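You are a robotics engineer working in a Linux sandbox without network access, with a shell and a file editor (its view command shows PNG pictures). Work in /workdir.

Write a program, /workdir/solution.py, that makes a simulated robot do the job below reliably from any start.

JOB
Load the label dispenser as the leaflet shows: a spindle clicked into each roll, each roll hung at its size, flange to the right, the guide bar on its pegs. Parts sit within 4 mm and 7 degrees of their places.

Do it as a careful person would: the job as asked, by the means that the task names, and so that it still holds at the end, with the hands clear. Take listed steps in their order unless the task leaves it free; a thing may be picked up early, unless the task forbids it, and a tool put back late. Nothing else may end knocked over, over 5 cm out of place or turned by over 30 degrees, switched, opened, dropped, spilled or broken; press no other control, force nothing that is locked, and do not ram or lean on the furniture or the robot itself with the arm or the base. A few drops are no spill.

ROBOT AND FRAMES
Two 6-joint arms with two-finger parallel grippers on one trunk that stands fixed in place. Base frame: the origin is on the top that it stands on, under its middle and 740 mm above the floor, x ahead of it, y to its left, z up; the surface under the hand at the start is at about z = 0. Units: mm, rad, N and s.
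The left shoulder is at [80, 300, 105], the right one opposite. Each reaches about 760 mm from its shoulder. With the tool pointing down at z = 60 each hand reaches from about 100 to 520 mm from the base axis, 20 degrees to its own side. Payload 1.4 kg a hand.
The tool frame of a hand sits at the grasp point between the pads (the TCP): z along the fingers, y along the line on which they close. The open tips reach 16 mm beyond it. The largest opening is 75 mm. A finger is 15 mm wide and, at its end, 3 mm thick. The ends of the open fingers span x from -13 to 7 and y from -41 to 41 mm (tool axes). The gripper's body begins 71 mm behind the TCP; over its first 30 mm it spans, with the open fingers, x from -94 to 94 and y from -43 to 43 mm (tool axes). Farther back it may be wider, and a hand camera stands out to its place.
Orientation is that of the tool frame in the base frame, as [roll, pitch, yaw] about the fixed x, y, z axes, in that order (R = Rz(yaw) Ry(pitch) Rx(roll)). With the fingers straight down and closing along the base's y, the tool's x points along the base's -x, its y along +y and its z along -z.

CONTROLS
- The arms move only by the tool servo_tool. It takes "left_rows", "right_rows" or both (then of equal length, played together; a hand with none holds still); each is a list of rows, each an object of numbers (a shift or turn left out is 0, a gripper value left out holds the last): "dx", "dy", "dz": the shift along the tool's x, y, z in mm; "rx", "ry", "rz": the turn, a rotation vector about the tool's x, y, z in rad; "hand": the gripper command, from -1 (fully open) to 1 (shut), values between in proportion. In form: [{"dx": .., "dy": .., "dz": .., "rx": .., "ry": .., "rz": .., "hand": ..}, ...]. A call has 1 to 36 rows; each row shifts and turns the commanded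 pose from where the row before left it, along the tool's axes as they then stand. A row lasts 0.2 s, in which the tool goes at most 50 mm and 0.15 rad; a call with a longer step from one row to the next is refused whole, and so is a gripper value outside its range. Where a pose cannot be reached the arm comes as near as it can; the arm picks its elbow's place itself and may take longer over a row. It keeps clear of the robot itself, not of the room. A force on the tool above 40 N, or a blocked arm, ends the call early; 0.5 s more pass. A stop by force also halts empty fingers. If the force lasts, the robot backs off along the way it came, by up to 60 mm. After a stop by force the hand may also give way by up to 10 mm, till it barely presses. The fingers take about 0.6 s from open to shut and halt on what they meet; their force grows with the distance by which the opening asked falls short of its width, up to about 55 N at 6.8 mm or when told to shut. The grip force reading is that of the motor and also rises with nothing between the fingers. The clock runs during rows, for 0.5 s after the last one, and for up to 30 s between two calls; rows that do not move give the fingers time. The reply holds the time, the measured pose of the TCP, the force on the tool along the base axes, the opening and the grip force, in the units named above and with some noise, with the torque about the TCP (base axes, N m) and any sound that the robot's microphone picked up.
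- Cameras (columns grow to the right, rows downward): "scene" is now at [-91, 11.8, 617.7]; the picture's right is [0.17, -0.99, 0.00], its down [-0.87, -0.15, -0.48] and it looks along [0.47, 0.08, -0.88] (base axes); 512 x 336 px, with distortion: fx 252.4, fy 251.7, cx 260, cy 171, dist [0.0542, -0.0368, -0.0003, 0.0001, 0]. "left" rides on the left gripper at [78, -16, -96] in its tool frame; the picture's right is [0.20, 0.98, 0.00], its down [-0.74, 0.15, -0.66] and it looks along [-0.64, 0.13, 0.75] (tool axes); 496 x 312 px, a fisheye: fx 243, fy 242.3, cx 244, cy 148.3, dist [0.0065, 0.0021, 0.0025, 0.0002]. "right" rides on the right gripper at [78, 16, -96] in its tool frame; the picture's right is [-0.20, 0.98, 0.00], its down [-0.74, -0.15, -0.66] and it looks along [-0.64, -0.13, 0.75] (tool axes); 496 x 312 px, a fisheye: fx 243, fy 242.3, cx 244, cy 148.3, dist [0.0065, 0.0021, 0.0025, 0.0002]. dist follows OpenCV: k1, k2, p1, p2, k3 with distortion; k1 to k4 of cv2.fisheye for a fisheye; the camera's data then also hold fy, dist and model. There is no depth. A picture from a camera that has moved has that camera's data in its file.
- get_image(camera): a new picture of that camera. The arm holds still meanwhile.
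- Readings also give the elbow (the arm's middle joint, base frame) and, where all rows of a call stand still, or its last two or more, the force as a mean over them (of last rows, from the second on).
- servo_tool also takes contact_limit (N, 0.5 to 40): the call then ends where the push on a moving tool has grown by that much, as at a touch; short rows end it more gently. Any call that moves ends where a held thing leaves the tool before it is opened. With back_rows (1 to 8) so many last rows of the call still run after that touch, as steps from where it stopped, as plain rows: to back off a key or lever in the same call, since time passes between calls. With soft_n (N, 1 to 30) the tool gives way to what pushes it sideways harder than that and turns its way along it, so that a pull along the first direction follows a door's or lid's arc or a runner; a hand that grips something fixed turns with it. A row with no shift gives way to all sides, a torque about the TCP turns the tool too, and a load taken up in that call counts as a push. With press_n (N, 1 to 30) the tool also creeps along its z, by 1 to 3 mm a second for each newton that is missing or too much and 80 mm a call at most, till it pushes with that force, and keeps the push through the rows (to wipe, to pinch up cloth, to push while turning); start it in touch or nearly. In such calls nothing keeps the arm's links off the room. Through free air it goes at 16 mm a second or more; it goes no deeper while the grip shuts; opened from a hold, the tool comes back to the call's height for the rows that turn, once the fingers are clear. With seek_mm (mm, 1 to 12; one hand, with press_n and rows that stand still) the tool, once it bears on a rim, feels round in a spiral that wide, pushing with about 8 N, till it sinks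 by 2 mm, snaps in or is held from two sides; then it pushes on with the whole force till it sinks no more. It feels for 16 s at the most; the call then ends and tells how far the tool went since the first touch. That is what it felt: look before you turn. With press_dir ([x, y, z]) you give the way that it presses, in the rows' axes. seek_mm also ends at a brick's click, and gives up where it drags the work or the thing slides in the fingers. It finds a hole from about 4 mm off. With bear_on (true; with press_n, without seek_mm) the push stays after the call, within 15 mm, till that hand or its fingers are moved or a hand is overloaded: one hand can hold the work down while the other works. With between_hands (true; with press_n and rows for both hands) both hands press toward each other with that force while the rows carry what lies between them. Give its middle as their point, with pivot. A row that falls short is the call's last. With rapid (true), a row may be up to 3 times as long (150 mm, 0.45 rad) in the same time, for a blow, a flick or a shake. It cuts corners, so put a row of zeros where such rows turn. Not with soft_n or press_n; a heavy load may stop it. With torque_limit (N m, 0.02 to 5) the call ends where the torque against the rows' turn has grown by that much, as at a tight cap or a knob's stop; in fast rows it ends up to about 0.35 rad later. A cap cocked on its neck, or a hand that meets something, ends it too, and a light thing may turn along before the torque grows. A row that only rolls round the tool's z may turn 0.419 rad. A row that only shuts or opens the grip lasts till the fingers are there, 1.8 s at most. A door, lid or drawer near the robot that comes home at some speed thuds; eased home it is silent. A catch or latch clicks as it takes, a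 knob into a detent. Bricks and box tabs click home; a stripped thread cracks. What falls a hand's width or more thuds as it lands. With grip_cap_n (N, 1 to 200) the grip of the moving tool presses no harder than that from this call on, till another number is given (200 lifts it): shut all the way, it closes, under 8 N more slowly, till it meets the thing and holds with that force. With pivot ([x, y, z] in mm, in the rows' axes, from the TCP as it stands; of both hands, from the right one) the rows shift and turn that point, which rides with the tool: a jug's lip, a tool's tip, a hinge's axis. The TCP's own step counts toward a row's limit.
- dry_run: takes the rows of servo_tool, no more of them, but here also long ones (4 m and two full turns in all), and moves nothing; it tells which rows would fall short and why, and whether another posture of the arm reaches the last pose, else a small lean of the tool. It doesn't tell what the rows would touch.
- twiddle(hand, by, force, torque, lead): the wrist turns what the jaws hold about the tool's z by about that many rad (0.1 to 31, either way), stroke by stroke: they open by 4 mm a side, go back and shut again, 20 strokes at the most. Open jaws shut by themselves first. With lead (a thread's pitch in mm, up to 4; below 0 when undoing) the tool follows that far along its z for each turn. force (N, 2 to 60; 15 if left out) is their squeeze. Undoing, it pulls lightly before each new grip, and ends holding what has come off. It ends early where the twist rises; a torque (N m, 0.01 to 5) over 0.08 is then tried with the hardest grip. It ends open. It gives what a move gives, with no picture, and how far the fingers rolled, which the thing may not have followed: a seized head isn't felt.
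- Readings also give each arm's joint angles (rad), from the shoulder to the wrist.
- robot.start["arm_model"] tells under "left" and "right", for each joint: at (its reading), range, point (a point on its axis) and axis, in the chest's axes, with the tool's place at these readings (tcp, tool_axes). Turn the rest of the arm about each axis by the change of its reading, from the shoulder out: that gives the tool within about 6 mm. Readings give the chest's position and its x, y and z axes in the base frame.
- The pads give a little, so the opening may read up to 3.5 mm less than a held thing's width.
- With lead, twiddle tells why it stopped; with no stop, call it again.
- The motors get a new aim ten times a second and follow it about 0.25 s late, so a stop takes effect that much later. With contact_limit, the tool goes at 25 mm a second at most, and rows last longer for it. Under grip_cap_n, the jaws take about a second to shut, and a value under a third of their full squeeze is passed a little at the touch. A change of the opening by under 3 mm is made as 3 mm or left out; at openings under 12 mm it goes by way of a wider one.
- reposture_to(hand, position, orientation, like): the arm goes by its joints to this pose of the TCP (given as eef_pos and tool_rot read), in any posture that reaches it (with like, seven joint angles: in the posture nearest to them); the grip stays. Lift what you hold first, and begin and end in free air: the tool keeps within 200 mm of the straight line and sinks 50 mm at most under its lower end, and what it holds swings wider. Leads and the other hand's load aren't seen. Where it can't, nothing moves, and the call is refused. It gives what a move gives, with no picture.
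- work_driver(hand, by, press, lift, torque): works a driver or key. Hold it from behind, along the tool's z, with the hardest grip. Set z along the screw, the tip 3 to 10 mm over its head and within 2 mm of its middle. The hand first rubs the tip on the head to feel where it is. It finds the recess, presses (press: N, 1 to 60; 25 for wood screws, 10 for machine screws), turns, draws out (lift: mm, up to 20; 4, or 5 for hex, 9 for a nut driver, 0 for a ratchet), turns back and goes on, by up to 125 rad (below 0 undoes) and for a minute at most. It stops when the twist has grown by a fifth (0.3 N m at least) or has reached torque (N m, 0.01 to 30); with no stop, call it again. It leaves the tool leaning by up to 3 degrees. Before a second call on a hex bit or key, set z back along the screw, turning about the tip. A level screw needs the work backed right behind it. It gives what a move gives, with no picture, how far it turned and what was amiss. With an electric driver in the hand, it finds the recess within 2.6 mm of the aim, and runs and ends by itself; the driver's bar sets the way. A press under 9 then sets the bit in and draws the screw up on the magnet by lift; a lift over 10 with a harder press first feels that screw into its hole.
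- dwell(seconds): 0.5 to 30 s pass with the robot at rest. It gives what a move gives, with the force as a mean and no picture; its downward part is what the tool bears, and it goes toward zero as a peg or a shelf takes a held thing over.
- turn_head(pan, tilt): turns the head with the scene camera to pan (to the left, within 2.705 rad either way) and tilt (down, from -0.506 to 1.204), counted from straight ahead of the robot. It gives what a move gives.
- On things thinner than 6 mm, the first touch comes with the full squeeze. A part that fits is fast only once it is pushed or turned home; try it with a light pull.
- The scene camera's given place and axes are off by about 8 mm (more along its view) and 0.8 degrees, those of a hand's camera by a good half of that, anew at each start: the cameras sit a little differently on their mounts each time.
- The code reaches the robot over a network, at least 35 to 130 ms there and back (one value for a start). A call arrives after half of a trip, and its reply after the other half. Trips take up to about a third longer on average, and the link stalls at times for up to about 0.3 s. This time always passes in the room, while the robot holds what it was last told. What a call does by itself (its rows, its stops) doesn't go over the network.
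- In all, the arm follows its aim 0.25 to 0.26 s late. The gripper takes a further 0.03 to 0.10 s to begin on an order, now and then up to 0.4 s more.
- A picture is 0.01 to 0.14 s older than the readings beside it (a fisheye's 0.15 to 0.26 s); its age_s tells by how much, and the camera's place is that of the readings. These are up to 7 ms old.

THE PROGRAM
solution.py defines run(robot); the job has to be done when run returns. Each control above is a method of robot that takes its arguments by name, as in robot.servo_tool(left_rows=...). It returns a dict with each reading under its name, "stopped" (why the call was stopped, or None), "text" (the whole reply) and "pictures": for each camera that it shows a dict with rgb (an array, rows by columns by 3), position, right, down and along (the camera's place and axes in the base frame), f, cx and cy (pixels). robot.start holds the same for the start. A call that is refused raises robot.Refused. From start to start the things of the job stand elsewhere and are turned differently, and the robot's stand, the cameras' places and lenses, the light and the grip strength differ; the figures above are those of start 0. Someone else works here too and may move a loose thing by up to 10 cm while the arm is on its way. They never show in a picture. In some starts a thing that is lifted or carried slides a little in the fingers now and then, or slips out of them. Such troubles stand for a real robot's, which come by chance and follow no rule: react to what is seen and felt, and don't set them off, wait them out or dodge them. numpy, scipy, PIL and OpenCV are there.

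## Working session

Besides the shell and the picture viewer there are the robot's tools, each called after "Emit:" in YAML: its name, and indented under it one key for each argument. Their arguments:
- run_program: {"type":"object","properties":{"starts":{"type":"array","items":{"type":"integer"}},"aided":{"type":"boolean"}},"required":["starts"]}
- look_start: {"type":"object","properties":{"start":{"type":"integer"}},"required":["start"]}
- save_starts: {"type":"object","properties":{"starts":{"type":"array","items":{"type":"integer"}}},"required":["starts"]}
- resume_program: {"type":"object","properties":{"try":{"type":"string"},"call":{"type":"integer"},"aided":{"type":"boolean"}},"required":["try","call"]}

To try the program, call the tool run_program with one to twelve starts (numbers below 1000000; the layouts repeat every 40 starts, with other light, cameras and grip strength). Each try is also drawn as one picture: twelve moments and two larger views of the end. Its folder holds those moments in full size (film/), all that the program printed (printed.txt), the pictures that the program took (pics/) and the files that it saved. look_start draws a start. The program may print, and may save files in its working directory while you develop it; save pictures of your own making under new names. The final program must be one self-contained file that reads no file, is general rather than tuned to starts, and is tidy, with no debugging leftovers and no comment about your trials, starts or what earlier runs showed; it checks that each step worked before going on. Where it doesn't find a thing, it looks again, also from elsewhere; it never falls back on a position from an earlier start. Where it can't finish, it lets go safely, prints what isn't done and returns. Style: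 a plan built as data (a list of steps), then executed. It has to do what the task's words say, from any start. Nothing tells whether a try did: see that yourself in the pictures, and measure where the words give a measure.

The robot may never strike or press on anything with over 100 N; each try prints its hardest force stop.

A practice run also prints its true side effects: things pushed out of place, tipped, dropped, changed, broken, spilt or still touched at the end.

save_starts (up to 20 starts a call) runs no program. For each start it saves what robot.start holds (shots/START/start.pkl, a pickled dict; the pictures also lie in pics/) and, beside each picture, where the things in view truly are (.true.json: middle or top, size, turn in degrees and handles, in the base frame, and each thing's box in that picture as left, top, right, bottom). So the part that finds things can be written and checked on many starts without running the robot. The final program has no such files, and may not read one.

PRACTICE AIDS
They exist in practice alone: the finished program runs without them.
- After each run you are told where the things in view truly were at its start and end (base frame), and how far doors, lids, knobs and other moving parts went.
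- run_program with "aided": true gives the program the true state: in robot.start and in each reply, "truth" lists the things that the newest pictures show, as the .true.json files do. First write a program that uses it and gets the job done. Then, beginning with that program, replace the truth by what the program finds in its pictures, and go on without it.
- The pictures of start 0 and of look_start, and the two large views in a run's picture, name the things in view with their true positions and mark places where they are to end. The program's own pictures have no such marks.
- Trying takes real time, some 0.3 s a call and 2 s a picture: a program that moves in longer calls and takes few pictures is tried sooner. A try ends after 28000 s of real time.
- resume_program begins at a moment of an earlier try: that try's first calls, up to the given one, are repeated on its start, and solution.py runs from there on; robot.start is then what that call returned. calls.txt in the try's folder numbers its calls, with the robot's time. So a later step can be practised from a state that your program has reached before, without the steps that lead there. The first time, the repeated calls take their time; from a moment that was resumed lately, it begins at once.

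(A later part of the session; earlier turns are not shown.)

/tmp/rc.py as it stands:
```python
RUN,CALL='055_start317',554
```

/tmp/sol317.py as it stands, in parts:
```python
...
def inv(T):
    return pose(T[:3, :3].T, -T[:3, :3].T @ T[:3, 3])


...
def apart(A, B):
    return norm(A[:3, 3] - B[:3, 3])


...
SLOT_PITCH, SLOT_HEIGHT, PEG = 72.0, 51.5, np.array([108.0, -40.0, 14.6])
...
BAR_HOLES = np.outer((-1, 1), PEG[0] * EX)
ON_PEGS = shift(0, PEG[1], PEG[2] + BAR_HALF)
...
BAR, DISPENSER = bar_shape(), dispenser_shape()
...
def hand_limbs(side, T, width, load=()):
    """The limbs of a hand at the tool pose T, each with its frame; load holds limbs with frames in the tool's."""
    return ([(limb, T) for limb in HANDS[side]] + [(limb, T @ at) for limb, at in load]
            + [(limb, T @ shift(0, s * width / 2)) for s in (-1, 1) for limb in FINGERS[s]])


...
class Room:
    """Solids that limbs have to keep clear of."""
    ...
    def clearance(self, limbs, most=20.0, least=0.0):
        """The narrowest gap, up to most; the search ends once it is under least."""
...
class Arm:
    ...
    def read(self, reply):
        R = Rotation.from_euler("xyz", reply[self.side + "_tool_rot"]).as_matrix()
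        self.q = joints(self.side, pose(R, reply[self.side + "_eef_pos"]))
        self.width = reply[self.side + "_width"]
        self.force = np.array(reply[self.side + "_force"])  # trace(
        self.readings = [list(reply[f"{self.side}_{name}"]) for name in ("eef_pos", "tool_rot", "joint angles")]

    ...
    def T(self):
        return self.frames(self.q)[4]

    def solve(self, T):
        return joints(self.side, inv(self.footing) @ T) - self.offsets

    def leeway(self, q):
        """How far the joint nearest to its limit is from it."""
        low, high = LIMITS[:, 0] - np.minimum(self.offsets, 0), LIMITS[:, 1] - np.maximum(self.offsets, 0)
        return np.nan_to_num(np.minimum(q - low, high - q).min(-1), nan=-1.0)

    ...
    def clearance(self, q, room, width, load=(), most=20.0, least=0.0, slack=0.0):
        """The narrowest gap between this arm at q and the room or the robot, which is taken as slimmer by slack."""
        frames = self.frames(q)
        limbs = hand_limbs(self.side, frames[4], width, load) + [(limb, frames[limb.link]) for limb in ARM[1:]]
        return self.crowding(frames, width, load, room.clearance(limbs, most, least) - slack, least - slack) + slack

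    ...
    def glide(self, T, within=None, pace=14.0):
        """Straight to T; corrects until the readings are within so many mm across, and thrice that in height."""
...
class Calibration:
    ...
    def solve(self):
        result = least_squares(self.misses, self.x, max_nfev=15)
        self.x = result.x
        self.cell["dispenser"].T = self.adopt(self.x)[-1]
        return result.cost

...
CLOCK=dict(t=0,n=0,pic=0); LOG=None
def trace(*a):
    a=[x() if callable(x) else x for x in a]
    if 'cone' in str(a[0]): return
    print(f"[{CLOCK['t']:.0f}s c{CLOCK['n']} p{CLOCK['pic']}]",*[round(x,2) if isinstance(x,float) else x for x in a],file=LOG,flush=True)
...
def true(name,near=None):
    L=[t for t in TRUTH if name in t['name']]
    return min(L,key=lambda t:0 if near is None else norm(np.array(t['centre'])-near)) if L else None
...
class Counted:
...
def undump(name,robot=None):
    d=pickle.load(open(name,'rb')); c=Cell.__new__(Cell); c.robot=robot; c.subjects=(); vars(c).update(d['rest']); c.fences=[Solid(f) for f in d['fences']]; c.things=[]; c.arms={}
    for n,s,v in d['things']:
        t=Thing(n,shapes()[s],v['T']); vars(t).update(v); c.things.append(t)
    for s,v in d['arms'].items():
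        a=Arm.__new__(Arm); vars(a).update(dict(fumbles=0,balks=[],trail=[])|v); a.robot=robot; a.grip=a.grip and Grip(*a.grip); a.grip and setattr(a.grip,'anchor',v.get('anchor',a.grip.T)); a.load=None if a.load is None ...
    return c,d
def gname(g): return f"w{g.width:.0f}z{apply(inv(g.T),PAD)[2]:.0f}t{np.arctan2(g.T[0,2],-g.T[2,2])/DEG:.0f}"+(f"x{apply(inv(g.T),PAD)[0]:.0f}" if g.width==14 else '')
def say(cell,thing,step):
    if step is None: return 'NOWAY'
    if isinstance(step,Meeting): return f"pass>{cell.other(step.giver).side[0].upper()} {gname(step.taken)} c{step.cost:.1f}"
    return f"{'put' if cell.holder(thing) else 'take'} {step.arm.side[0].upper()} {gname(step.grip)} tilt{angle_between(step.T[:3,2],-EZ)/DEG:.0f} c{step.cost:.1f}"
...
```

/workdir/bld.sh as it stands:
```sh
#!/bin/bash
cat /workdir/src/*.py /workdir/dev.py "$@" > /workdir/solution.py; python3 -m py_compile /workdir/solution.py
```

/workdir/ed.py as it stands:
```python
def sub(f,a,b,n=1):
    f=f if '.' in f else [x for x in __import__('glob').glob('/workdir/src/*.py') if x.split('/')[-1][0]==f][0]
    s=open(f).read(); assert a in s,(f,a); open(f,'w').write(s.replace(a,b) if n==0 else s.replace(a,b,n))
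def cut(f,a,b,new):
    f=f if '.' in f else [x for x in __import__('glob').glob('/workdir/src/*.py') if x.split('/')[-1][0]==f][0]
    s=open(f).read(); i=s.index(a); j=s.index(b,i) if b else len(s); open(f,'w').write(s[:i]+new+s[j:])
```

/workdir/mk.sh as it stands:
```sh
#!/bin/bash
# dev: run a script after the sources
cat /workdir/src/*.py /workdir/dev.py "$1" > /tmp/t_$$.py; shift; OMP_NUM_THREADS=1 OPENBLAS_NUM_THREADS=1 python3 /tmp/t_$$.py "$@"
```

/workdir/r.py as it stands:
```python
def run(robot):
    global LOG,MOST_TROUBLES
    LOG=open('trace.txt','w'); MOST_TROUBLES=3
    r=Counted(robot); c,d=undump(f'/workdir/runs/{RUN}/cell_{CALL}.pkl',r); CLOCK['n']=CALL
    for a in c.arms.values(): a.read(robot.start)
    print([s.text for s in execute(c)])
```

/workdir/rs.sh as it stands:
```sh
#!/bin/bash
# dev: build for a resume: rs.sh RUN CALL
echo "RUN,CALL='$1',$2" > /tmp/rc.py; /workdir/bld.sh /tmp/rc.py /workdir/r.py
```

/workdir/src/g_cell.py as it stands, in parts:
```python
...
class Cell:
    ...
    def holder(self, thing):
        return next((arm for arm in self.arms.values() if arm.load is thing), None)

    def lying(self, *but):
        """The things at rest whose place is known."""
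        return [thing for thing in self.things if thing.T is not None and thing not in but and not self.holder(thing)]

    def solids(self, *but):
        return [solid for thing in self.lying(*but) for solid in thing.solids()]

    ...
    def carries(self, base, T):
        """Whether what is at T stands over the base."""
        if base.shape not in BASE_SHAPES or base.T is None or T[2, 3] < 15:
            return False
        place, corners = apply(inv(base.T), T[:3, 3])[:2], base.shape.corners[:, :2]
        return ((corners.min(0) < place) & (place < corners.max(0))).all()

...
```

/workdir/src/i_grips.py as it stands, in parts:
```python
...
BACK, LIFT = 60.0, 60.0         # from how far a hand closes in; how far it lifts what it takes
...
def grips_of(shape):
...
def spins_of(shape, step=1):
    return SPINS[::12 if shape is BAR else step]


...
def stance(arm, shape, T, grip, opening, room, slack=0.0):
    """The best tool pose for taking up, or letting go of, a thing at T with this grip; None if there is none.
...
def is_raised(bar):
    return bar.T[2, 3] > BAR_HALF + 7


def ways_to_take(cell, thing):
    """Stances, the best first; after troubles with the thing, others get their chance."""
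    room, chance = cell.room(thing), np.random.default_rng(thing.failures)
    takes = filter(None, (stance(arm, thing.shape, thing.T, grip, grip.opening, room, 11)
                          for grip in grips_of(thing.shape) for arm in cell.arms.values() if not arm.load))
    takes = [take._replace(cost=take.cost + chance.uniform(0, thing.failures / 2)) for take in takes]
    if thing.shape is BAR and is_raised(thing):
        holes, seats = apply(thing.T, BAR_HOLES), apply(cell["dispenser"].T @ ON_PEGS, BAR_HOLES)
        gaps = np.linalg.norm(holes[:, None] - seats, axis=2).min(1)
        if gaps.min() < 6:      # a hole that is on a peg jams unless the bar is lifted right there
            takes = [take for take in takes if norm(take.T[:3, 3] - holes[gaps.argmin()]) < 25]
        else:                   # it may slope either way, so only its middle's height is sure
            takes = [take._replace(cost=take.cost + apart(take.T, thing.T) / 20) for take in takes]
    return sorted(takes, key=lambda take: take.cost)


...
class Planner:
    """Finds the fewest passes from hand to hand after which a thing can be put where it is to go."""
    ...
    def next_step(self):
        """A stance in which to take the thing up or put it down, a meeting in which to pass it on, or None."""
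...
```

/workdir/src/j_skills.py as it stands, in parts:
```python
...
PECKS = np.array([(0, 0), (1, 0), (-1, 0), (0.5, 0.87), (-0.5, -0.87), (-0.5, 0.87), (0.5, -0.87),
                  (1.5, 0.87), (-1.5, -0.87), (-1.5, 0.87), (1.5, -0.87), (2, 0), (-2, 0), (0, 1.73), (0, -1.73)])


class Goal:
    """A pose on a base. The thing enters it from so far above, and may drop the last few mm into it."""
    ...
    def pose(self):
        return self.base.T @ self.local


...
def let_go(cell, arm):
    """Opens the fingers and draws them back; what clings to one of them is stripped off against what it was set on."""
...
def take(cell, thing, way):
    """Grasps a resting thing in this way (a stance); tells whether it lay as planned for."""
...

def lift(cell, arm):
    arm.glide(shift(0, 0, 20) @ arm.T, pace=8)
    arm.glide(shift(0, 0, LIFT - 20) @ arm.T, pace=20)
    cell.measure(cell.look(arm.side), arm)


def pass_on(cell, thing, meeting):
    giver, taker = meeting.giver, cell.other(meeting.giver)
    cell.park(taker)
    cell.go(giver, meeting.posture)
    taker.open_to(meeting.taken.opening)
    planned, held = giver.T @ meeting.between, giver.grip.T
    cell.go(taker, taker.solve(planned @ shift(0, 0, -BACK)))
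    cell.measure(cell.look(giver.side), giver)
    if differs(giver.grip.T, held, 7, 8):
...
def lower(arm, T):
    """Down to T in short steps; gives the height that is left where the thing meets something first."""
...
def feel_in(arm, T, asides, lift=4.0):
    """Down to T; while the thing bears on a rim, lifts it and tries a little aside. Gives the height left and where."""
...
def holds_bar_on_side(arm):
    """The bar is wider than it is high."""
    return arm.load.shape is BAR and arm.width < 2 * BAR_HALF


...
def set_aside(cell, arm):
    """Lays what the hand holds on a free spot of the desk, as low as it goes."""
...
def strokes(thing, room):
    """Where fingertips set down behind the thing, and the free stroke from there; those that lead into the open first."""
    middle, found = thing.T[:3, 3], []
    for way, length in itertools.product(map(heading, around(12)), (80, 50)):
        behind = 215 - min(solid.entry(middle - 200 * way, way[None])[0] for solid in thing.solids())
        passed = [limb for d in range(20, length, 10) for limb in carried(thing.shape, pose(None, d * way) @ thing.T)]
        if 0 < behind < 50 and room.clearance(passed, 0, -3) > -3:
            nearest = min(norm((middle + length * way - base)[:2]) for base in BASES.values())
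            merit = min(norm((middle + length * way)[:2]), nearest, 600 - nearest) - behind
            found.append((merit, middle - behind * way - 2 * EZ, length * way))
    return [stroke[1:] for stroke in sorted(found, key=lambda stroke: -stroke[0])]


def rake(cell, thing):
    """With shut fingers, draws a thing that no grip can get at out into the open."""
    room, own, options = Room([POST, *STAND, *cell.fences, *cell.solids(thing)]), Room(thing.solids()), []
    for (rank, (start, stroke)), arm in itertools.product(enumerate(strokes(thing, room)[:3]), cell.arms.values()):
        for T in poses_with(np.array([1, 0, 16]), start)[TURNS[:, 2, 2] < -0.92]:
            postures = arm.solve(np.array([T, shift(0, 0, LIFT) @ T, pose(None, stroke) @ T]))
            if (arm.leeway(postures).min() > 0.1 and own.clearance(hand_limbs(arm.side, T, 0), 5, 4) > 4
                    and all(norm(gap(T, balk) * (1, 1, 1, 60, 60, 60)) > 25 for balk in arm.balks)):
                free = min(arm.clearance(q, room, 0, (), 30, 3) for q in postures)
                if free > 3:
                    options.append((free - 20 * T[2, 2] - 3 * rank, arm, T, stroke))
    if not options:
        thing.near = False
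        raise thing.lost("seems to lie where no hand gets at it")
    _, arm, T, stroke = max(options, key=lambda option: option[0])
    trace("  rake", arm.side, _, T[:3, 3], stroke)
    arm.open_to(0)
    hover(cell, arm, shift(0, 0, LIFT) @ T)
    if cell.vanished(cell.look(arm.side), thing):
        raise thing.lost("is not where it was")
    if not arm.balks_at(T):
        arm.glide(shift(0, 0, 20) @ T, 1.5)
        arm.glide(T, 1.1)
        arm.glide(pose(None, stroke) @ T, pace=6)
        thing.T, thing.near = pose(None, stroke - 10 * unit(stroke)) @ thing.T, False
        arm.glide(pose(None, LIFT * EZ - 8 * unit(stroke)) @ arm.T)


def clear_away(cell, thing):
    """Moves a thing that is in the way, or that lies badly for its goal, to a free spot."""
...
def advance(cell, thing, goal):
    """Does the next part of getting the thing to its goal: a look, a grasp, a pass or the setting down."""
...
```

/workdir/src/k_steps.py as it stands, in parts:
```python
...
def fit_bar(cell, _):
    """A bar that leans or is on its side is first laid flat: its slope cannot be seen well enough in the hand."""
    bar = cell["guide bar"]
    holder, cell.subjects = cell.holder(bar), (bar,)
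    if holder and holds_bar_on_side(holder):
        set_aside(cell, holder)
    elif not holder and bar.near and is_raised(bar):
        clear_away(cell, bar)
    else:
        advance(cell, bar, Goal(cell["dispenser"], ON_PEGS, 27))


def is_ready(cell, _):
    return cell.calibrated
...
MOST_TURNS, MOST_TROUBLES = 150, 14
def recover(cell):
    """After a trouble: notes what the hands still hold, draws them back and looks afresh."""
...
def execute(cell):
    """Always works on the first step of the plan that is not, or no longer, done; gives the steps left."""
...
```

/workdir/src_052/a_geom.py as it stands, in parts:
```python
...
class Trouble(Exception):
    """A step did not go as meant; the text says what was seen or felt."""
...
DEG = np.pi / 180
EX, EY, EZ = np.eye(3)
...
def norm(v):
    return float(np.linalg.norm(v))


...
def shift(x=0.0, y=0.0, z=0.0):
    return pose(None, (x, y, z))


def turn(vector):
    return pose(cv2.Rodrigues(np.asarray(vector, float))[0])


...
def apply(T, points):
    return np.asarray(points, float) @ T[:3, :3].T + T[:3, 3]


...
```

View /workdir/v/a.png

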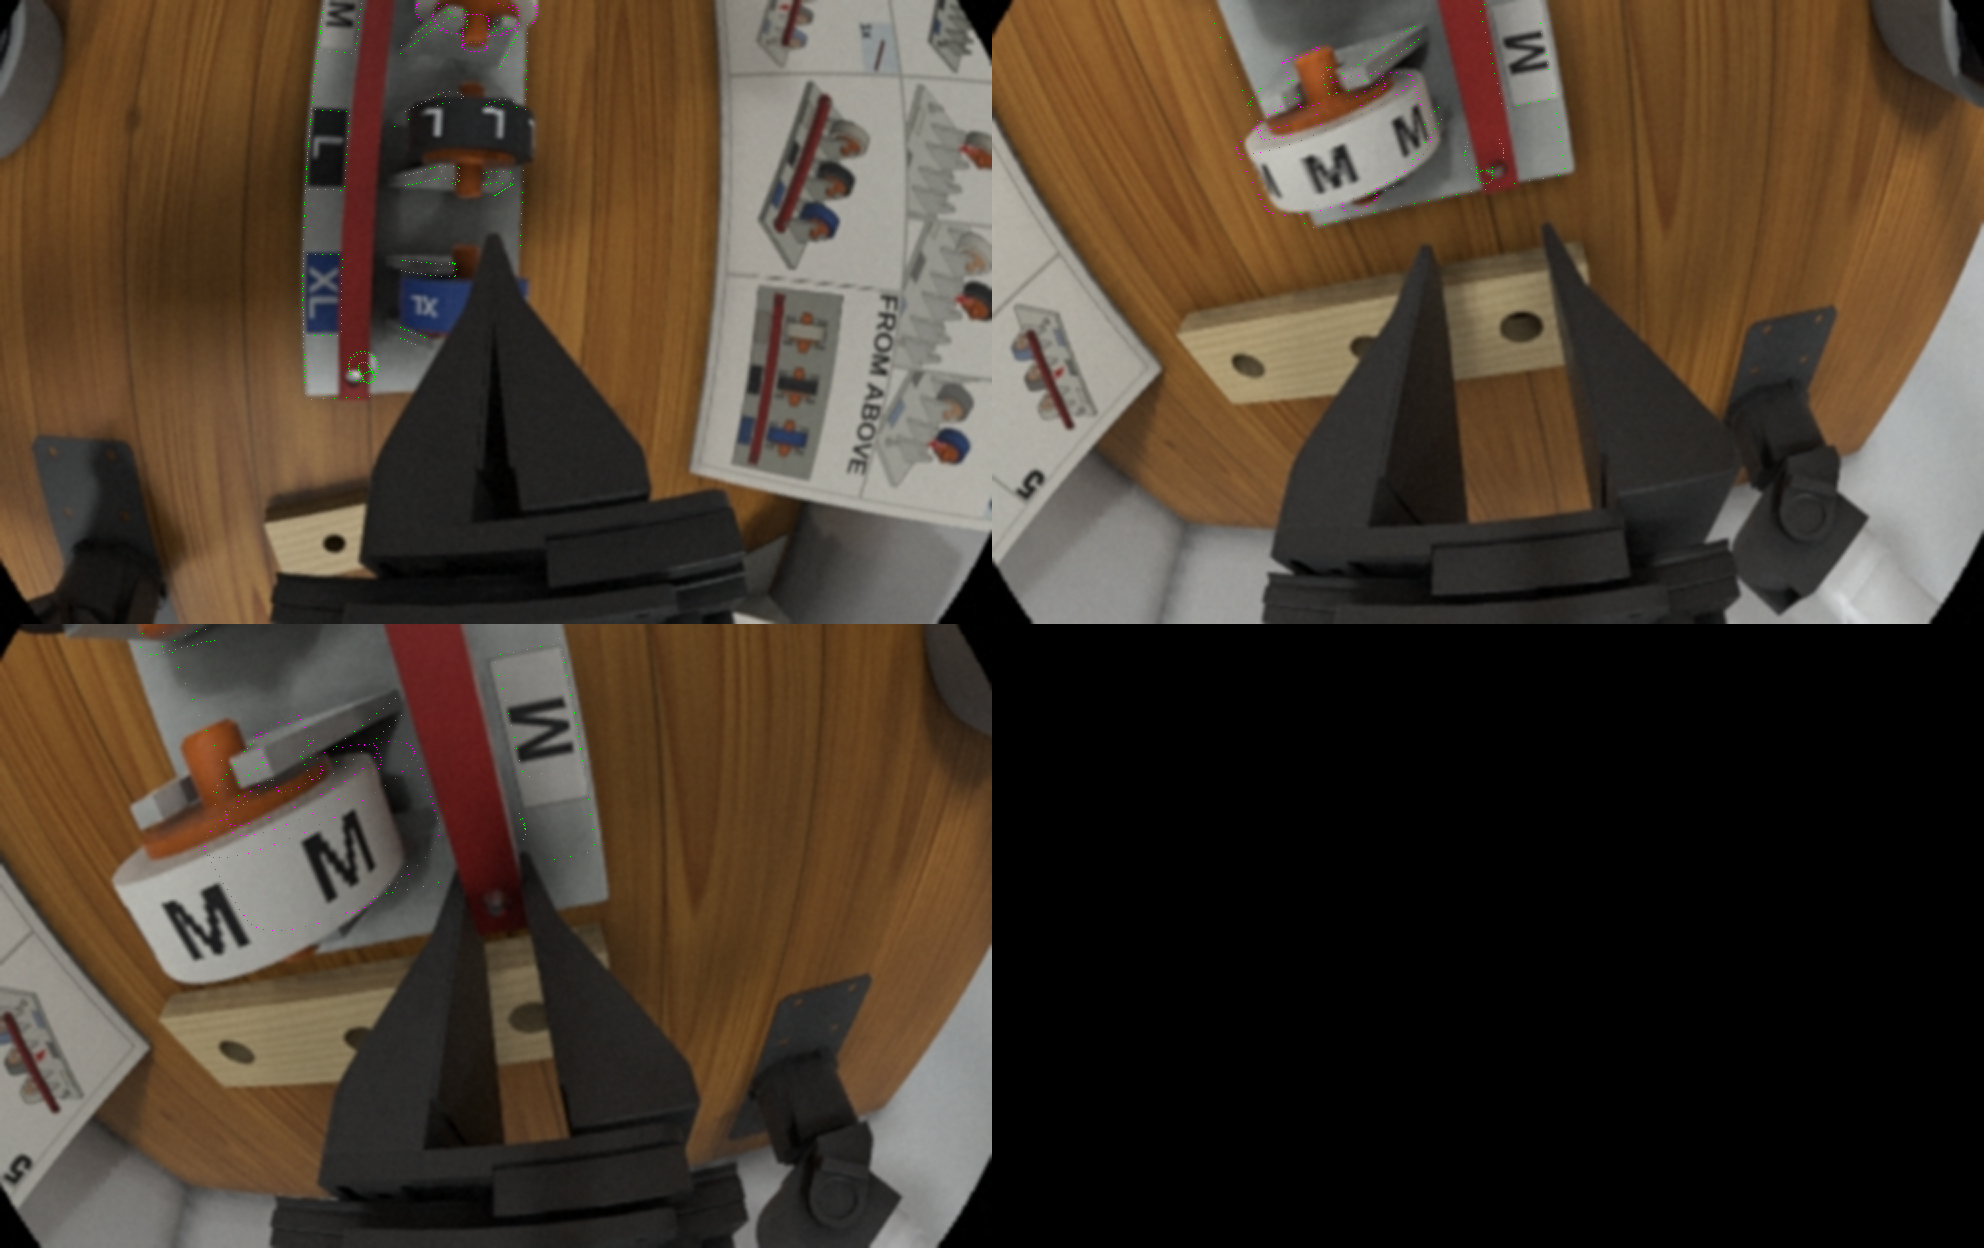

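```bash
cd /workdir; cat > /tmp/e.py <<'E'
from ed import *
sub('i','''def ways_to_take(cell, thing):''','''def pegged_at(cell, bar):
    """The place on a peg at which one of the bar's holes is; None if neither is."""
    holes, seats = apply(bar.T, BAR_HOLES), apply(cell["dispenser"].T @ ON_PEGS, BAR_HOLES)
    return next((seat for seat in seats for hole in holes if norm(hole - seat) < 6), None)


def ways_to_take(cell, thing):''')
sub('i','''        holes, seats = apply(thing.T, BAR_HOLES), apply(cell["dispenser"].T @ ON_PEGS, BAR_HOLES)
        gaps = np.linalg.norm(holes[:, None] - seats, axis=2).min(1)
        if gaps.min() < 6:      # a hole that is on a peg jams unless the bar is lifted right there
            takes = [take for take in takes if norm(take.T[:3, 3] - holes[gaps.argmin()]) < 25]
''','''        seat = pegged_at(cell, thing)
        if seat is not None:    # a hole that is on a peg jams unless the bar is lifted right there
            takes = [take for take in takes if norm(take.T[:3, 3] - seat) < 25]
''')
sub('j','''def lift(cell, arm):
    arm.glide(shift(0, 0, 20) @ arm.T, pace=8)
    arm.glide(shift(0, 0, LIFT - 20) @ arm.T, pace=20)
''','''def lift(cell, arm):
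    """A thing that is caught, as on a peg, holds the hand down: it is rocked till it comes free, or else put back."""
    thing, start = arm.load, arm.T
    for rock in ROCKS:
        arm.glide(shift(0, 0, 22) @ start @ turn(rock), pace=8)
        trace("  lifted", rock / DEG, arm.T[2, 3] - start[2, 3])
        if arm.T[2, 3] > start[2, 3] + 14:
            break
    else:
        lower(arm, start)
        let_go(cell, arm)
        raise Trouble(f"the {thing.name} does not come free")
    arm.glide(shift(0, 0, LIFT) @ start, pace=20)
''')
sub('j','''(0, 1.73), (0, -1.73)])
''','''(0, 1.73), (0, -1.73)])
ROCKS = 5 * DEG * np.array([0 * EZ, EY, -EY, EX, -EX])
''')
sub('j','''    if not options:
        thing.near = False''','''    if not options or cell.carries(cell["dispenser"], thing.T):
        thing.near = False''')
sub('j','''    """Where fingertips set down behind the thing, and the free stroke from there; those that lead into the open first."""''','''    """Where fingertips set down behind the thing, and the free stroke from there; those into the open first."""''')
sub('k','''    if holder and holds_bar_on_side(holder):
        set_aside(cell, holder)
    elif not holder and bar.near and is_raised(bar):
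        clear_away(cell, bar)
    else:
        advance(cell, bar, Goal(cell["dispenser"], ON_PEGS, 27))
''','''    if holder and holds_bar_on_side(holder):
        return set_aside(cell, holder)
    if not holder and bar.near and is_raised(bar):
        seat = pegged_at(cell, bar)
        if seat is None:
            return clear_away(cell, bar)
        bar.T = shift(0, 0, max(seat[2] - bar.T[2, 3], 0)) @ bar.T      # no deeper than the peg's collar
    advance(cell, bar, Goal(cell["dispenser"], ON_PEGS, 27))
''')
E
PYTHONPATH=/workdir python3 /tmp/e.py; grep -n "^EX\|^EX," src/a_geom.py; grep -n "def turn" -A4 src/a_geom.py; sed -n '640,665p' runs/062_start317/calls.txt; grep -c . runs/062_start317/calls.txt; head -3 runs/062_start317/calls.txt; grep -n get_image runs/062_start317/calls.txt | sed -n '/^5[4-9]\|^6/p' | tail -32 | tr '\n' ';'
```

```text
30:EX, EY, EZ = np.eye(3)
54:def turn(vector):
55-    return pose(cv2.Rodrigues(np.asarray(vector, float))[0])
56-
57-
58:def turn_of(T):
59-    return Rotation.from_matrix(T[:3, :3]).as_rotvec()
60-
61-
62-def inv(T):
640 1053.5 s servo_tool
641 1054.7 s servo_tool
642 1056.0 s servo_tool
643 1057.2 s servo_tool
644 1058.5 s servo_tool
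645 1060.3 s servo_tool
646 1061.6 s servo_tool
647 1063.0 s servo_tool
648 1066.7 s servo_tool
649 1069.1 s servo_tool
650 1073.8 s servo_tool
651 1078.4 s servo_tool
652 1079.5 s servo_tool
653 1081.3 s servo_tool
654 1082.4 s servo_tool
655 1084.0 s servo_tool
656 1085.3 s dwell
657 1085.4 s get_image
658 1087.7 s servo_tool
659 1088.9 s dwell
660 1089.0 s get_image
661 1091.2 s servo_tool
662 1093.9 s servo_tool
663 1095.1 s dwell
664 1095.2 s get_image
665 1095.4 s dry_run
765
1 3.8 s servo_tool
2 7.7 s servo_tool
3 8.9 s turn_head
54:54 143.5 s get_image;57:57 149.2 s get_image;60:60 156.1 s get_image;62:62 162.2 s get_image;64:64 163.7 s get_image;67:67 180.9 s get_image;541:541 904.6 s get_image;548:548 915.2 s get_image;552:552 918.3 s get_image;555:555 925.4 s get_image;560:560 938.3 s get_image;569:569 950.1 s get_image;579:579 966.9 s get_image;583:583 972.6 s get_image;587:587 978.5 s get_image;596:596 991.0 s get_image;599:599 998.1 s get_image;605:605 1004.1 s get_image;657:657 1085.4 s get_image;660:660 1089.0 s get_image;664:664 1095.2 s get_image;673:673 1117.8 s get_image;677:677 1128.3 s get_image;687:687 1141.2 s get_image;696:696 1162.0 s get_image;
```

```bash
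cd /workdir; ./rs.sh 062_start317 1125
```

```text
(no output)
```

Emit:
resume_program:
  try: "062_start317"
  call: 673
  aided: true

```text
start 317: the program ran to its end; ended at 1231 s after 64 calls; force stops 0; side effects: none; picture: runs/063_start317/film.png
truly, at the start (base frame, mm): dispenser base middle [254.0, -45.0, 32.0], turned -89.0 degrees; label roll middle [297.0, 219.0, 10.0], turned -76.0 degrees; label roll middle [430.0, 72.0, 10.0], turned -100.0 degrees; label roll middle [217.0, 228.0, 10.0], turned 76.0 degrees; guide bar middle [139.0, -12.0, 6.0], turned -100.0 degrees; roll spindle middle [208.0, -258.0, 28.0], turned 99.0 degrees; roll spindle middle [287.0, -245.0, 28.0], turned 99.0 degrees; roll spindle middle [366.0, -232.0, 28.0], turned 99.0 degrees; cone holder middle [400.0, -422.0, 21.0], turned -90.0 degrees; spindle block middle [287.0, -245.0, 9.0], turned -81.0 degrees; cone holder middle [315.0, -422.0, 21.0], turned -90.0 degrees; loading block middle [310.0, 155.0, 9.0], turned -90.0 degrees; cone holder middle [230.0, -422.0, 21.0], turned -90.0 degrees; cone dish middle [399.0, -505.0, 6.0], turned -90.0 degrees; cone dish middle [307.0, -505.0, 6.0], turned -90.0 degrees; label dispenser leaflet middle [574.0, -50.0, 133.0], turned -90.0 degrees
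truly, at the end (base frame, mm): dispenser base middle [255.0, -44.0, 32.0], turned -90.0 degrees; label roll middle [269.0, 30.0, 52.0], turned 180.0 degrees; label roll middle [268.0, -42.0, 52.0], turned 0.0 degrees; label roll middle [268.0, -115.0, 52.0], turned 0.0 degrees; guide bar middle [228.0, -44.0, 21.0], turned -90.0 degrees; roll spindle middle [268.0, -116.0, 52.0], turned 180.0 degrees; roll spindle middle [268.0, -44.0, 52.0], turned 180.0 degrees; roll spindle middle [269.0, 28.0, 52.0], turned 180.0 degrees
[]
```

```bash
cd /workdir; cut -c1-170 runs/063_start317/trace.txt
```

```text
[0s c1125 p0] == put the guide bar on its pegs
[0s c1125 p0] guide bar take R w14z3t0x108 tilt0 c2.6
[1127s c1129 p1129]   sight guide bar 0.86 [223.83 -44.09  20.37] 0 err [-3.2  0.9 -0.6] t0
[1134s c1134 p1129]   shut right 13.6
[1136s c1135 p1129]   lifted [0. 0. 0.] 3.88
[1139s c1136 p1129]   lifted [0. 5. 0.] 2.0
[1143s c1137 p1129]   lifted [-0. -5. -0.] 20.06
[1147s c1140 p1140]   in hand 0.89 [ 0.47 -0.26  1.28  1.46 -0.36  0.02] err [-2.6  0.3 -1.3] t2
[1147s c1140 p1140] == put the guide bar on its pegs
[1147s c1140 p1140] guide bar put R w14z3t0x109 tilt2 c2.4
[1148s c1142 p1142]   in hand 0.9 [ 0.49 -0.27  1.23  1.46 -0.33  0.01] err [-2.6  0.3 -1.2] t2
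[1148s c1142 p1142]   sight dispenser 0.8 [265.55 -44.39   0.22] 0 err [-2.  -0.4  0.2] t0
[1152s c1146 p1146]   in hand 0.9 [ 0.79 -0.2   0.71  1.46 -0.3   0.05] err [-2.2 -0.  -0.9] t2
[1152s c1146 p1146]   sight dispenser 0.81 [265.84 -45.19  -0.31] 0 err [-1.7 -1.1 -0.3] t0
[1155s c1149 p1149]   in hand 0.9 [ 0.8  -0.36  0.78  1.52 -0.37 -0.07] err [-1.2 -0.6 -1. ] t1
[1155s c1149 p1149]   sight dispenser 0.8 [266.29 -45.43   0.33] 0 err [-1.2 -1.3  0.3] t0
[1162s c1155 p1149]       glide [[-0.4, 0.3, 2.3], [0.9, 0.3, 2.4], [-0.1, -0.6, 0.6], [0.3, -0.5, -1.8], [1.2, 0.0, 3.5], [0.7, 0.1, 1.5]]
[1169s c1161 p1149]    lower [-0.54  0.19  5.63] [ 1.1  2.6 -0.5]
[1171s c1162 p1149]    lower [ 0.12 -0.18 -0.65] [-0.6  0.5  2.7]
[1171s c1162 p1149]    peck [0. 0. 0.] -0.65
[1174s c1163 p1149]    swept (0, np.float64(-0.0013789360668187843)) [-0.69  0.28  4.46]
[1177s c1164 p1149]    swept (1.6, np.float64(0.45887568186541855)) [-1.71  1.06  8.07]
[1181s c1165 p1149]    swept (-1.6, np.float64(-0.5701103429782765)) [ 0.63  0.71 10.02]
[1184s c1167 p1149]    lower [-0.35  0.57  0.8 ] [0.2 3.4 2. ]
[1188s c1171 p1171]   clings? 0.88 0.72
[1191s c1174 p1174]   sight guide bar 0.9 [226.36 -45.65  20.68] 0 err [-1.6 -1.7 -0.3] t0
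[1191s c1174 p1174] == check the work, with the hands clear
[1198s c1177 p1177]   follow dispenser 0.72 [2.02 1.6  0.44]
[1198s c1177 p1177]   follow loading block 0.87 [-1.56 -0.53 -0.16]
[1198s c1177 p1177]   follow spindle block 0.73 [-0.65  2.48  0.43]
[1204s c1180 p1180]   sight dispenser 0.75 [267.17 -42.29  -0.33] 0 err [-0.3  1.6 -0.3] t0
[1204s c1180 p1180]   sight guide bar 0.85 [226.85 -42.11  20.49] 0 err [-1.2  1.9 -0.5] t0
[1204s c1180 p1180]   sight white roll 0.72 [267.39  31.09  51.17] 91 err [-1.6  1.1 -0.8] t90
[1204s c1180 p1180]   sight black roll 0.77 [267.59 -40.72  50.27] 90 err [-0.4  1.3 -1.7] t90
[1204s c1180 p1180]   sight blue roll 0.74 [ 267.58 -113.85   49.72] 90 err [-0.4  1.2 -2.3] t90
[1216s c1184 p1184]   sight dispenser 0.71 [269.07 -42.5   -0.37] 1 err [ 1.3  1.4 -0.5] t0
[1216s c1184 p1184]   end 117.0 [ 23.44 125.27 207.87]
[1226s c1188 p1188]   sight dispenser 0.69 [269.65 -42.55   0.24] 0 err [2.  1.5 0.2] t0
[1226s c1188 p1188]   end 118.0 [   7.02 -116.42  218.12]
```

```bash
cd /workdir; ./rs.sh 062_start317 1112
```

```text
(no output)
```

Emit:
resume_program:
  try: "062_start317"
  call: 660
  aided: true

```text
start 317: the program ran to its end; ended at 1151 s after 28 calls; force stops 0; side effects: none; picture: runs/064_start317/film.png
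truly, at the start (base frame, mm): dispenser base middle [254.0, -45.0, 32.0], turned -89.0 degrees; label roll middle [297.0, 219.0, 10.0], turned -76.0 degrees; label roll middle [430.0, 72.0, 10.0], turned -100.0 degrees; label roll middle [217.0, 228.0, 10.0], turned 76.0 degrees; guide bar middle [139.0, -12.0, 6.0], turned -100.0 degrees; roll spindle middle [208.0, -258.0, 28.0], turned 99.0 degrees; roll spindle middle [287.0, -245.0, 28.0], turned 99.0 degrees; roll spindle middle [366.0, -232.0, 28.0], turned 99.0 degrees; cone holder middle [400.0, -422.0, 21.0], turned -90.0 degrees; spindle block middle [287.0, -245.0, 9.0], turned -81.0 degrees; cone holder middle [315.0, -422.0, 21.0], turned -90.0 degrees; loading block middle [310.0, 155.0, 9.0], turned -90.0 degrees; cone holder middle [230.0, -422.0, 21.0], turned -90.0 degrees; cone dish middle [399.0, -505.0, 6.0], turned -90.0 degrees; cone dish middle [307.0, -505.0, 6.0], turned -90.0 degrees; label dispenser leaflet middle [574.0, -50.0, 133.0], turned -90.0 degrees
truly, at the end (base frame, mm): dispenser base middle [254.0, -45.0, 32.0], turned -89.0 degrees; label roll middle [266.0, 29.0, 52.0], turned -179.0 degrees; label roll middle [267.0, -43.0, 52.0], turned 1.0 degrees; label roll middle [268.0, -115.0, 52.0], turned 1.0 degrees; guide bar middle [226.0, -45.0, 21.0], turned -89.0 degrees; roll spindle middle [268.0, -117.0, 52.0], turned -179.0 degrees; roll spindle middle [267.0, -44.0, 52.0], turned -179.0 degrees; roll spindle middle [266.0, 27.0, 52.0], turned -179.0 degrees
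put the guide bar on its pegs: the guide bar seems to lie where no hand gets at it
[]
```

```bash
cd /workdir; cut -c1-170 runs/064_start317/trace.txt | head -20; cat > /tmp/a.py <<'E'
R='062_start317'
c,_=undump(f'runs/{R}/cell_1112.pkl')
bar=c['guide bar']; D=c['dispenser']
seat=pegged_at(c,bar); print(seat,bar.T[:3,3],D.T[:3,3],D.T[:3,2],bar.T[:3,2])
bar.T=shift(0,0,max(seat[2]-bar.T[2,3],0))@bar.T
room=c.room(bar)
for arm in c.arms.values():
  for grip in grips_of(BAR)[:8]:
    for T in bar.T@spins_of(BAR)@inv(grip.T):
        if norm(T[:3,3]-seat)<25:
            q=arm.solve(T)
            cl={t.name:round(Room(t.solids()).clearance(hand_limbs(arm.side,T,grip.opening),20,-99),1) for t in c.lying(bar) if apart(t.T,T)<200}
            cl2={t.name:round(Room(t.solids()).clearance(hand_limbs(arm.side,T,14),20,-99),1) for t in c.lying(bar) if apart(t.T,T)<200}
            print(arm.side,gname(grip),round(float(arm.leeway(q)),2),cl,cl2['dispenser'])
print(c['white roll'].T[:3,3],apply(inv(D.T),c['white roll'].T[:3,3]))
E
./mk.sh /tmp/a.py | sed 's/np.float64//g'
```

```text
[0s c1112 p0] == put the guide bar on its pegs
[0s c1112 p0] guide bar NOWAY
[0s c1112 p0] TROUBLE the guide bar seems to lie where no hand gets at it
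[1100s c1119 p1119]   follow dispenser 0.68 [-0.95  0.57 -0.19]
[1100s c1119 p1119]   follow loading block 0.86 [-1.48 -0.58 -0.14]
[1100s c1119 p1119]   follow spindle block 0.73 [-0.67  2.51  0.42]
[1100s c1119 p1119] == put the guide bar on its pegs
[1107s c1122 p1122]   sight dispenser 0.72 [265.76 -43.17  -0.34] 0 err [-0.7  1.6 -0.3] t0
[1107s c1122 p1122] == put the guide bar on its pegs
[1112s c1125 p1125]   sight dispenser 0.67 [266.09 -43.43  -0.07] 0 err [-0.5  1.3 -0.1] t0
[1112s c1125 p1125]   sight guide bar 0.84 [224.64 -41.19  24.08] 4 err [-1.4  3.8  3.1] t0
[1112s c1125 p1125] == check the work, with the hands clear
[1119s c1128 p1128]   follow dispenser 0.72 [ 0.82 -0.87 -0.06]
[1119s c1128 p1128]   follow loading block 0.87 [-1.57 -0.51 -0.09]
[1119s c1128 p1128]   follow spindle block 0.74 [-0.66  2.5   0.42]
[1125s c1131 p1131]   sight dispenser 0.7 [266.8  -43.4    0.22] 0 err [0.3 1.4 0.2] t0
[1125s c1131 p1131]   sight guide bar 0.79 [225.76 -42.52  24.26] 4 err [-0.2  2.5  3.3] t0
[1125s c1131 p1131]   sight white roll 0.73 [266.18  31.82  51.69] 92 err [ 0.2  2.8 -0.3] t90
[1125s c1131 p1131]   sight black roll 0.68 [267.86 -40.47  50.17] 90 err [ 0.9  2.5 -1.8] t90
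[1125s c1131 p1131]   sight blue roll 0.75 [ 269.02 -114.47   50.2 ] 89 err [ 1.   0.5 -1.8] t90
[225.74  62.41  20.95] [222.17 -44.72  20.94] [267.12 -45.18   0.92] [0.   0.01 1.  ] [-0.    0.01  1.  ]
left w14z5t-22x-109 0.8 {'dispenser': (-0.9), 'loading block': 20, 'white roll': (1.2), 'black roll': 20, 'blue roll': 20} 1.2
left w14z6t-30x-110 0.69 {'dispenser': (4.8), 'loading block': 20, 'white roll': (5.4), 'black roll': 20, 'blue roll': 20} 1.0
left w14z6t-40x-111 0.55 {'dispenser': (4.9), 'loading block': (8.3), 'white roll': (9.8), 'black roll': 20, 'blue roll': 20} 0.9
left w14z4t-8x108 -0.46 {'dispenser': (0.4), 'loading block': 20, 'white roll': (4.5), 'black roll': (17.2), 'blue roll': 20} 0.4
left w14z3t0x108 -0.4 {'dispenser': (4.9), 'loading block': 20, 'white roll': (4.3), 'black roll': 20, 'blue roll': 20} 0.8
left w14z3t10x110 -0.32 {'dispenser': (4.9), 'loading block': 20, 'white roll': (8.2), 'black roll': 20, 'blue roll': 20} 0.9
left w14z4t20x111 -0.24 {'dispenser': (4.9), 'loading block': (18.8), 'white roll': (11.6), 'black roll': 20, 'blue roll': 20} 0.9
left w14z4t30x112 -0.18 {'dispenser': (4.9), 'loading block': (13.0), 'white roll': (15.2), 'black roll': 20, 'blue roll': 20} 0.9
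right w14z5t-22x-109 -0.76 {'dispenser': (-0.9), 'loading block': 20, 'white roll': (1.2), 'black roll': 20, 'blue roll': 20} 1.2
right w14z6t-30x-110 -0.8 {'dispenser': (4.8), 'loading block': 20, 'white roll': (5.4), 'black roll': 20, 'blue roll': 20} 1.0
right w14z6t-40x-111 -1.0 {'dispenser': (4.9), 'loading block': (8.3), 'white roll': (9.8), 'black roll': 20, 'blue roll': 20} 0.9
right w14z4t-8x108 0.54 {'dispenser': (0.4), 'loading block': 20, 'white roll': (4.5), 'black roll': 20, 'blue roll': 20} 0.4
right w14z3t0x108 0.34 {'dispenser': (4.9), 'loading block': 20, 'white roll': (4.3), 'black roll': 20, 'blue roll': 20} 0.8
right w14z3t10x110 0.06 {'dispenser': (4.9), 'loading block': 20, 'white roll': (8.2), 'black roll': 20, 'blue roll': 20} 0.9
right w14z4t20x111 -1.0 {'dispenser': (4.9), 'loading block': (18.8), 'white roll': (11.6), 'black roll': 20, 'blue roll': 20} 0.9
right w14z4t30x112 -1.0 {'dispenser': (4.9), 'loading block': (13.0), 'white roll': (15.2), 'black roll': 20, 'blue roll': 20} 0.9
[265.78  29.3   51.45] [-74.15  -0.52  51.01]
```

```bash
cd /workdir; cat > /tmp/e.py <<'E'
from ed import *
sub('i','''    room, chance = cell.room(thing), np.random.default_rng(thing.failures)
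    takes = filter(None, (stance(arm, thing.shape, thing.T, grip, grip.opening, room, 11)
                          for grip in grips_of(thing.shape) for arm in cell.arms.values() if not arm.load))
    takes = [take._replace(cost=take.cost + chance.uniform(0, thing.failures / 2)) for take in takes]
    if thing.shape is BAR and is_raised(thing):
        seat = pegged_at(cell, thing)
        if seat is not None:    # a hole that is on a peg jams unless the bar is lifted right there
            takes = [take for take in takes if norm(take.T[:3, 3] - seat) < 25]
        else:                   # it may slope either way, so only its middle's height is sure
            takes = [take._replace(cost=take.cost + apart(take.T, thing.T) / 20) for take in takes]
''','''    room, chance = cell.room(thing), np.random.default_rng(thing.failures)
    seat = pegged_at(cell, thing) if thing.shape is BAR else None
    T = thing.T if seat is None else shift(0, 0, 2) @ thing.T       # the fingertips keep off the peg's collar
    takes = filter(None, (stance(arm, thing.shape, T, grip, grip.opening, room, 11)
                          for grip in grips_of(thing.shape) for arm in cell.arms.values() if not arm.load))
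    takes = [take._replace(cost=take.cost + chance.uniform(0, thing.failures / 2)) for take in takes]
    if seat is not None:                # a hole that is on a peg jams unless the bar is lifted right there
        takes = [take for take in takes if norm(take.T[:3, 3] - seat) < 25]
    elif thing.shape is BAR and is_raised(thing):       # it may slope either way: only its middle's height is sure
        takes = [take._replace(cost=take.cost + apart(take.T, thing.T) / 20) for take in takes]
''')
sub('k','''        return set_aside(cell, holder)
    if not holder and bar.near and is_raised(bar):
        seat = pegged_at(cell, bar)
        if seat is None:
            return clear_away(cell, bar)
        bar.T = shift(0, 0, max(seat[2] - bar.T[2, 3], 0)) @ bar.T      # no deeper than the peg's collar
    advance(cell, bar, Goal(cell["dispenser"], ON_PEGS, 27))
''','''        set_aside(cell, holder)
    elif not holder and bar.near and is_raised(bar) and pegged_at(cell, bar) is None:
        clear_away(cell, bar)
    else:
        advance(cell, bar, Goal(cell["dispenser"], ON_PEGS, 27))
''')
E
PYTHONPATH=/workdir python3 /tmp/e.py
cat > /tmp/a.py <<'E'
R='062_start317'
c,_=undump(f'runs/{R}/cell_1112.pkl')
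bar=c['guide bar']
print([(t.arm.side,gname(t.grip),round(float(t.cost),1)) for t in ways_to_take(c,bar)][:5])
print(say(c,bar,Planner(c,bar,Goal(c['dispenser'],ON_PEGS,27)).next_step()))
E
./mk.sh /tmp/a.py; cat e.py; cat bld.sh
```

```text
[('right', 'w14z3t0x108', 1.8), ('right', 'w14z4t-8x108', 2.1), ('left', 'w14z6t-30x-110', 2.3), ('left', 'w14z6t-40x-111', 2.7), ('right', 'w14z3t0x104', 3.4)]
take R w14z3t0x108 tilt1 c1.8
_run=run
def run(robot):
    global LOG,MOST_TROUBLES
    LOG=open('trace.txt','w'); MOST_TROUBLES=5
    _run(Counted(robot))
#!/bin/bash
cat /workdir/src/*.py /workdir/dev.py "$@" > /workdir/solution.py; python3 -m py_compile /workdir/solution.py
```

```bash
cd /workdir; cat > r3.py <<'E'
def bad_thread(swing):
    def thread(arm,T):
        end = np.sign(inv(arm.grip.T)[0, 3]); hole = T @ arm.grip.T @ shift(end * PEG[0], 0, -6)
        def tipped(height, rise, swing=0.0):
            return shift(0, 0, height) @ hole @ turn(swing * DEG * EZ) @ turn(end * rise * DEG * EY) @ inv(hole) @ T
        arm.glide(tipped(23, 2), 0.7)
        left, aside = feel_in(arm, tipped(9, 3), 2.5 * PECKS @ hole[:3, :2].T)
        if left>3: return left+9
        hole, T = pose(None, aside) @ hole, pose(None, aside) @ T
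        arm.glide(tipped(11,3,swing)); lower(arm,tipped(0,0 if abs(swing)>2 else 3,swing))
        return 0
    return thread
def run(robot):
    global LOG,MOST_TROUBLES,thread
    LOG=open('trace.txt','w'); MOST_TROUBLES=4
    r=Counted(robot); c,d=undump(f'/workdir/runs/{RUN}/cell_{CALL}.pkl',r); CLOCK['n']=CALL
    for a in c.arms.values(): a.read(robot.start)
    good=thread; bar=c['guide bar']
    for swing in SWINGS:
        trace('#### SPOIL',swing)
        thread=bad_thread(swing); held=False
        for _ in range(8):
            try: advance(c,bar,Goal(c['dispenser'],ON_PEGS,27))
            except Trouble as t: trace('TROUBLE',t); recover(c)
            if held and not c.holder(bar): break
            held=held or c.holder(bar)
        thread=good; c.checked=False
        trace('#### MEND',true('guide bar')['centre'],true('guide bar')['tilt'])
        left=execute(c)
        trace('#### DONE',[s.text for s in left],true('guide bar') and true('guide bar')['centre'],true('dispenser base') and true('dispenser base')['centre'])
        for t in c.things: t.failures=0
E
grep -n "== \|guide bar take\|guide bar put" runs/052_start100/trace.txt | tail -8;  grep -n "== \|guide bar take\|guide bar put" runs/052_start94/trace.txt | tail -8
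```

```text
246:[733s c492 p490] == hang roll XL at its size
252:[749s c506 p506] == hang roll XL at its size
258:[776s c522 p521] == hang roll XL at its size
276:[814s c554 p554] == put the guide bar on its pegs
277:[814s c554 p554] guide bar take L w14z4t20x111 tilt20 c2.6
281:[840s c570 p570] == put the guide bar on its pegs
282:[840s c570 p570] guide bar put L w14z4t21x111 tilt21 c3.2
299:[888s c608 p608] == check the work, with the hands clear
244:[744s c477 p477] == hang roll XL at its size
250:[773s c493 p492] == hang roll XL at its size
268:[806s c518 p518] == put the guide bar on its pegs
270:[810s c521 p521] == put the guide bar on its pegs
271:[810s c521 p521] guide bar take R w14z3t0x108 tilt0 c2.4
275:[831s c538 p538] == put the guide bar on its pegs
276:[831s c538 p538] guide bar put R w14z3t1x109 tilt1 c2.5
292:[876s c572 p572] == check the work, with the hands clear
```

```bash
cd /workdir; echo "RUN,CALL,SWINGS='052_start100',554,(3,-3,1.2,-1.2)" > /tmp/rc.py; ./bld.sh /tmp/rc.py r3.py
```

```text
(no output)
```

Emit:
resume_program:
  try: "052_start100"
  call: 554
  aided: true

```text
start 100: the program ran to its end; ended at 1868 s after 726 calls; force stops 0; side effects: none; picture: runs/065_start100/film.png
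truly, at the start (base frame, mm): dispenser base middle [286.0, 40.0, 32.0], turned -85.0 degrees; label roll middle [327.0, 296.0, 28.0], turned 77.0 degrees; label roll middle [407.0, 123.0, 10.0], turned -12.0 degrees; label roll middle [160.0, 308.0, 24.0], turned -8.0 degrees; guide bar middle [175.0, 50.0, 6.0], turned -96.0 degrees; roll spindle middle [229.0, -252.0, 15.0], turned 180.0 degrees; roll spindle middle [258.0, -148.0, 28.0], turned 91.0 degrees; roll spindle middle [348.0, -207.0, 15.0], turned 77.0 degrees; cone holder middle [400.0, -322.0, 21.0], turned -90.0 degrees; cone holder middle [315.0, -322.0, 21.0], turned -90.0 degrees; cone dish middle [399.0, -405.0, 6.0], turned -90.0 degrees; cone dish middle [307.0, -405.0, 6.0], turned -90.0 degrees; loading block middle [248.0, 284.0, 9.0], turned -78.0 degrees; cone holder middle [230.0, -322.0, 21.0], turned -90.0 degrees; spindle block middle [258.0, -148.0, 9.0], turned -89.0 degrees; cone dish middle [215.0, -405.0, 6.0], turned -90.0 degrees
truly, at the end (base frame, mm): dispenser base middle [285.0, 44.0, 32.0], turned -88.0 degrees; label roll middle [295.0, 118.0, 52.0], turned 2.0 degrees; label roll middle [297.0, 48.0, 52.0], turned 2.0 degrees; label roll middle [300.0, -24.0, 52.0], turned -178.0 degrees; guide bar middle [257.0, 44.0, 21.0], turned -88.0 degrees; roll spindle middle [300.0, -26.0, 52.0], turned -179.0 degrees; roll spindle middle [295.0, 117.0, 52.0], turned -178.0 degrees; roll spindle middle [297.0, 46.0, 52.0], turned 2.0 degrees
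put the guide bar on its pegs: the guide bar is not where it was
put the guide bar on its pegs: the left hand is held back
check the work, with the hands clear: the blue roll is not where it was
put the guide bar on its pegs: the guide bar is not between the fingers
put the guide bar on its pegs: the guide bar is not made out in the right hand
```

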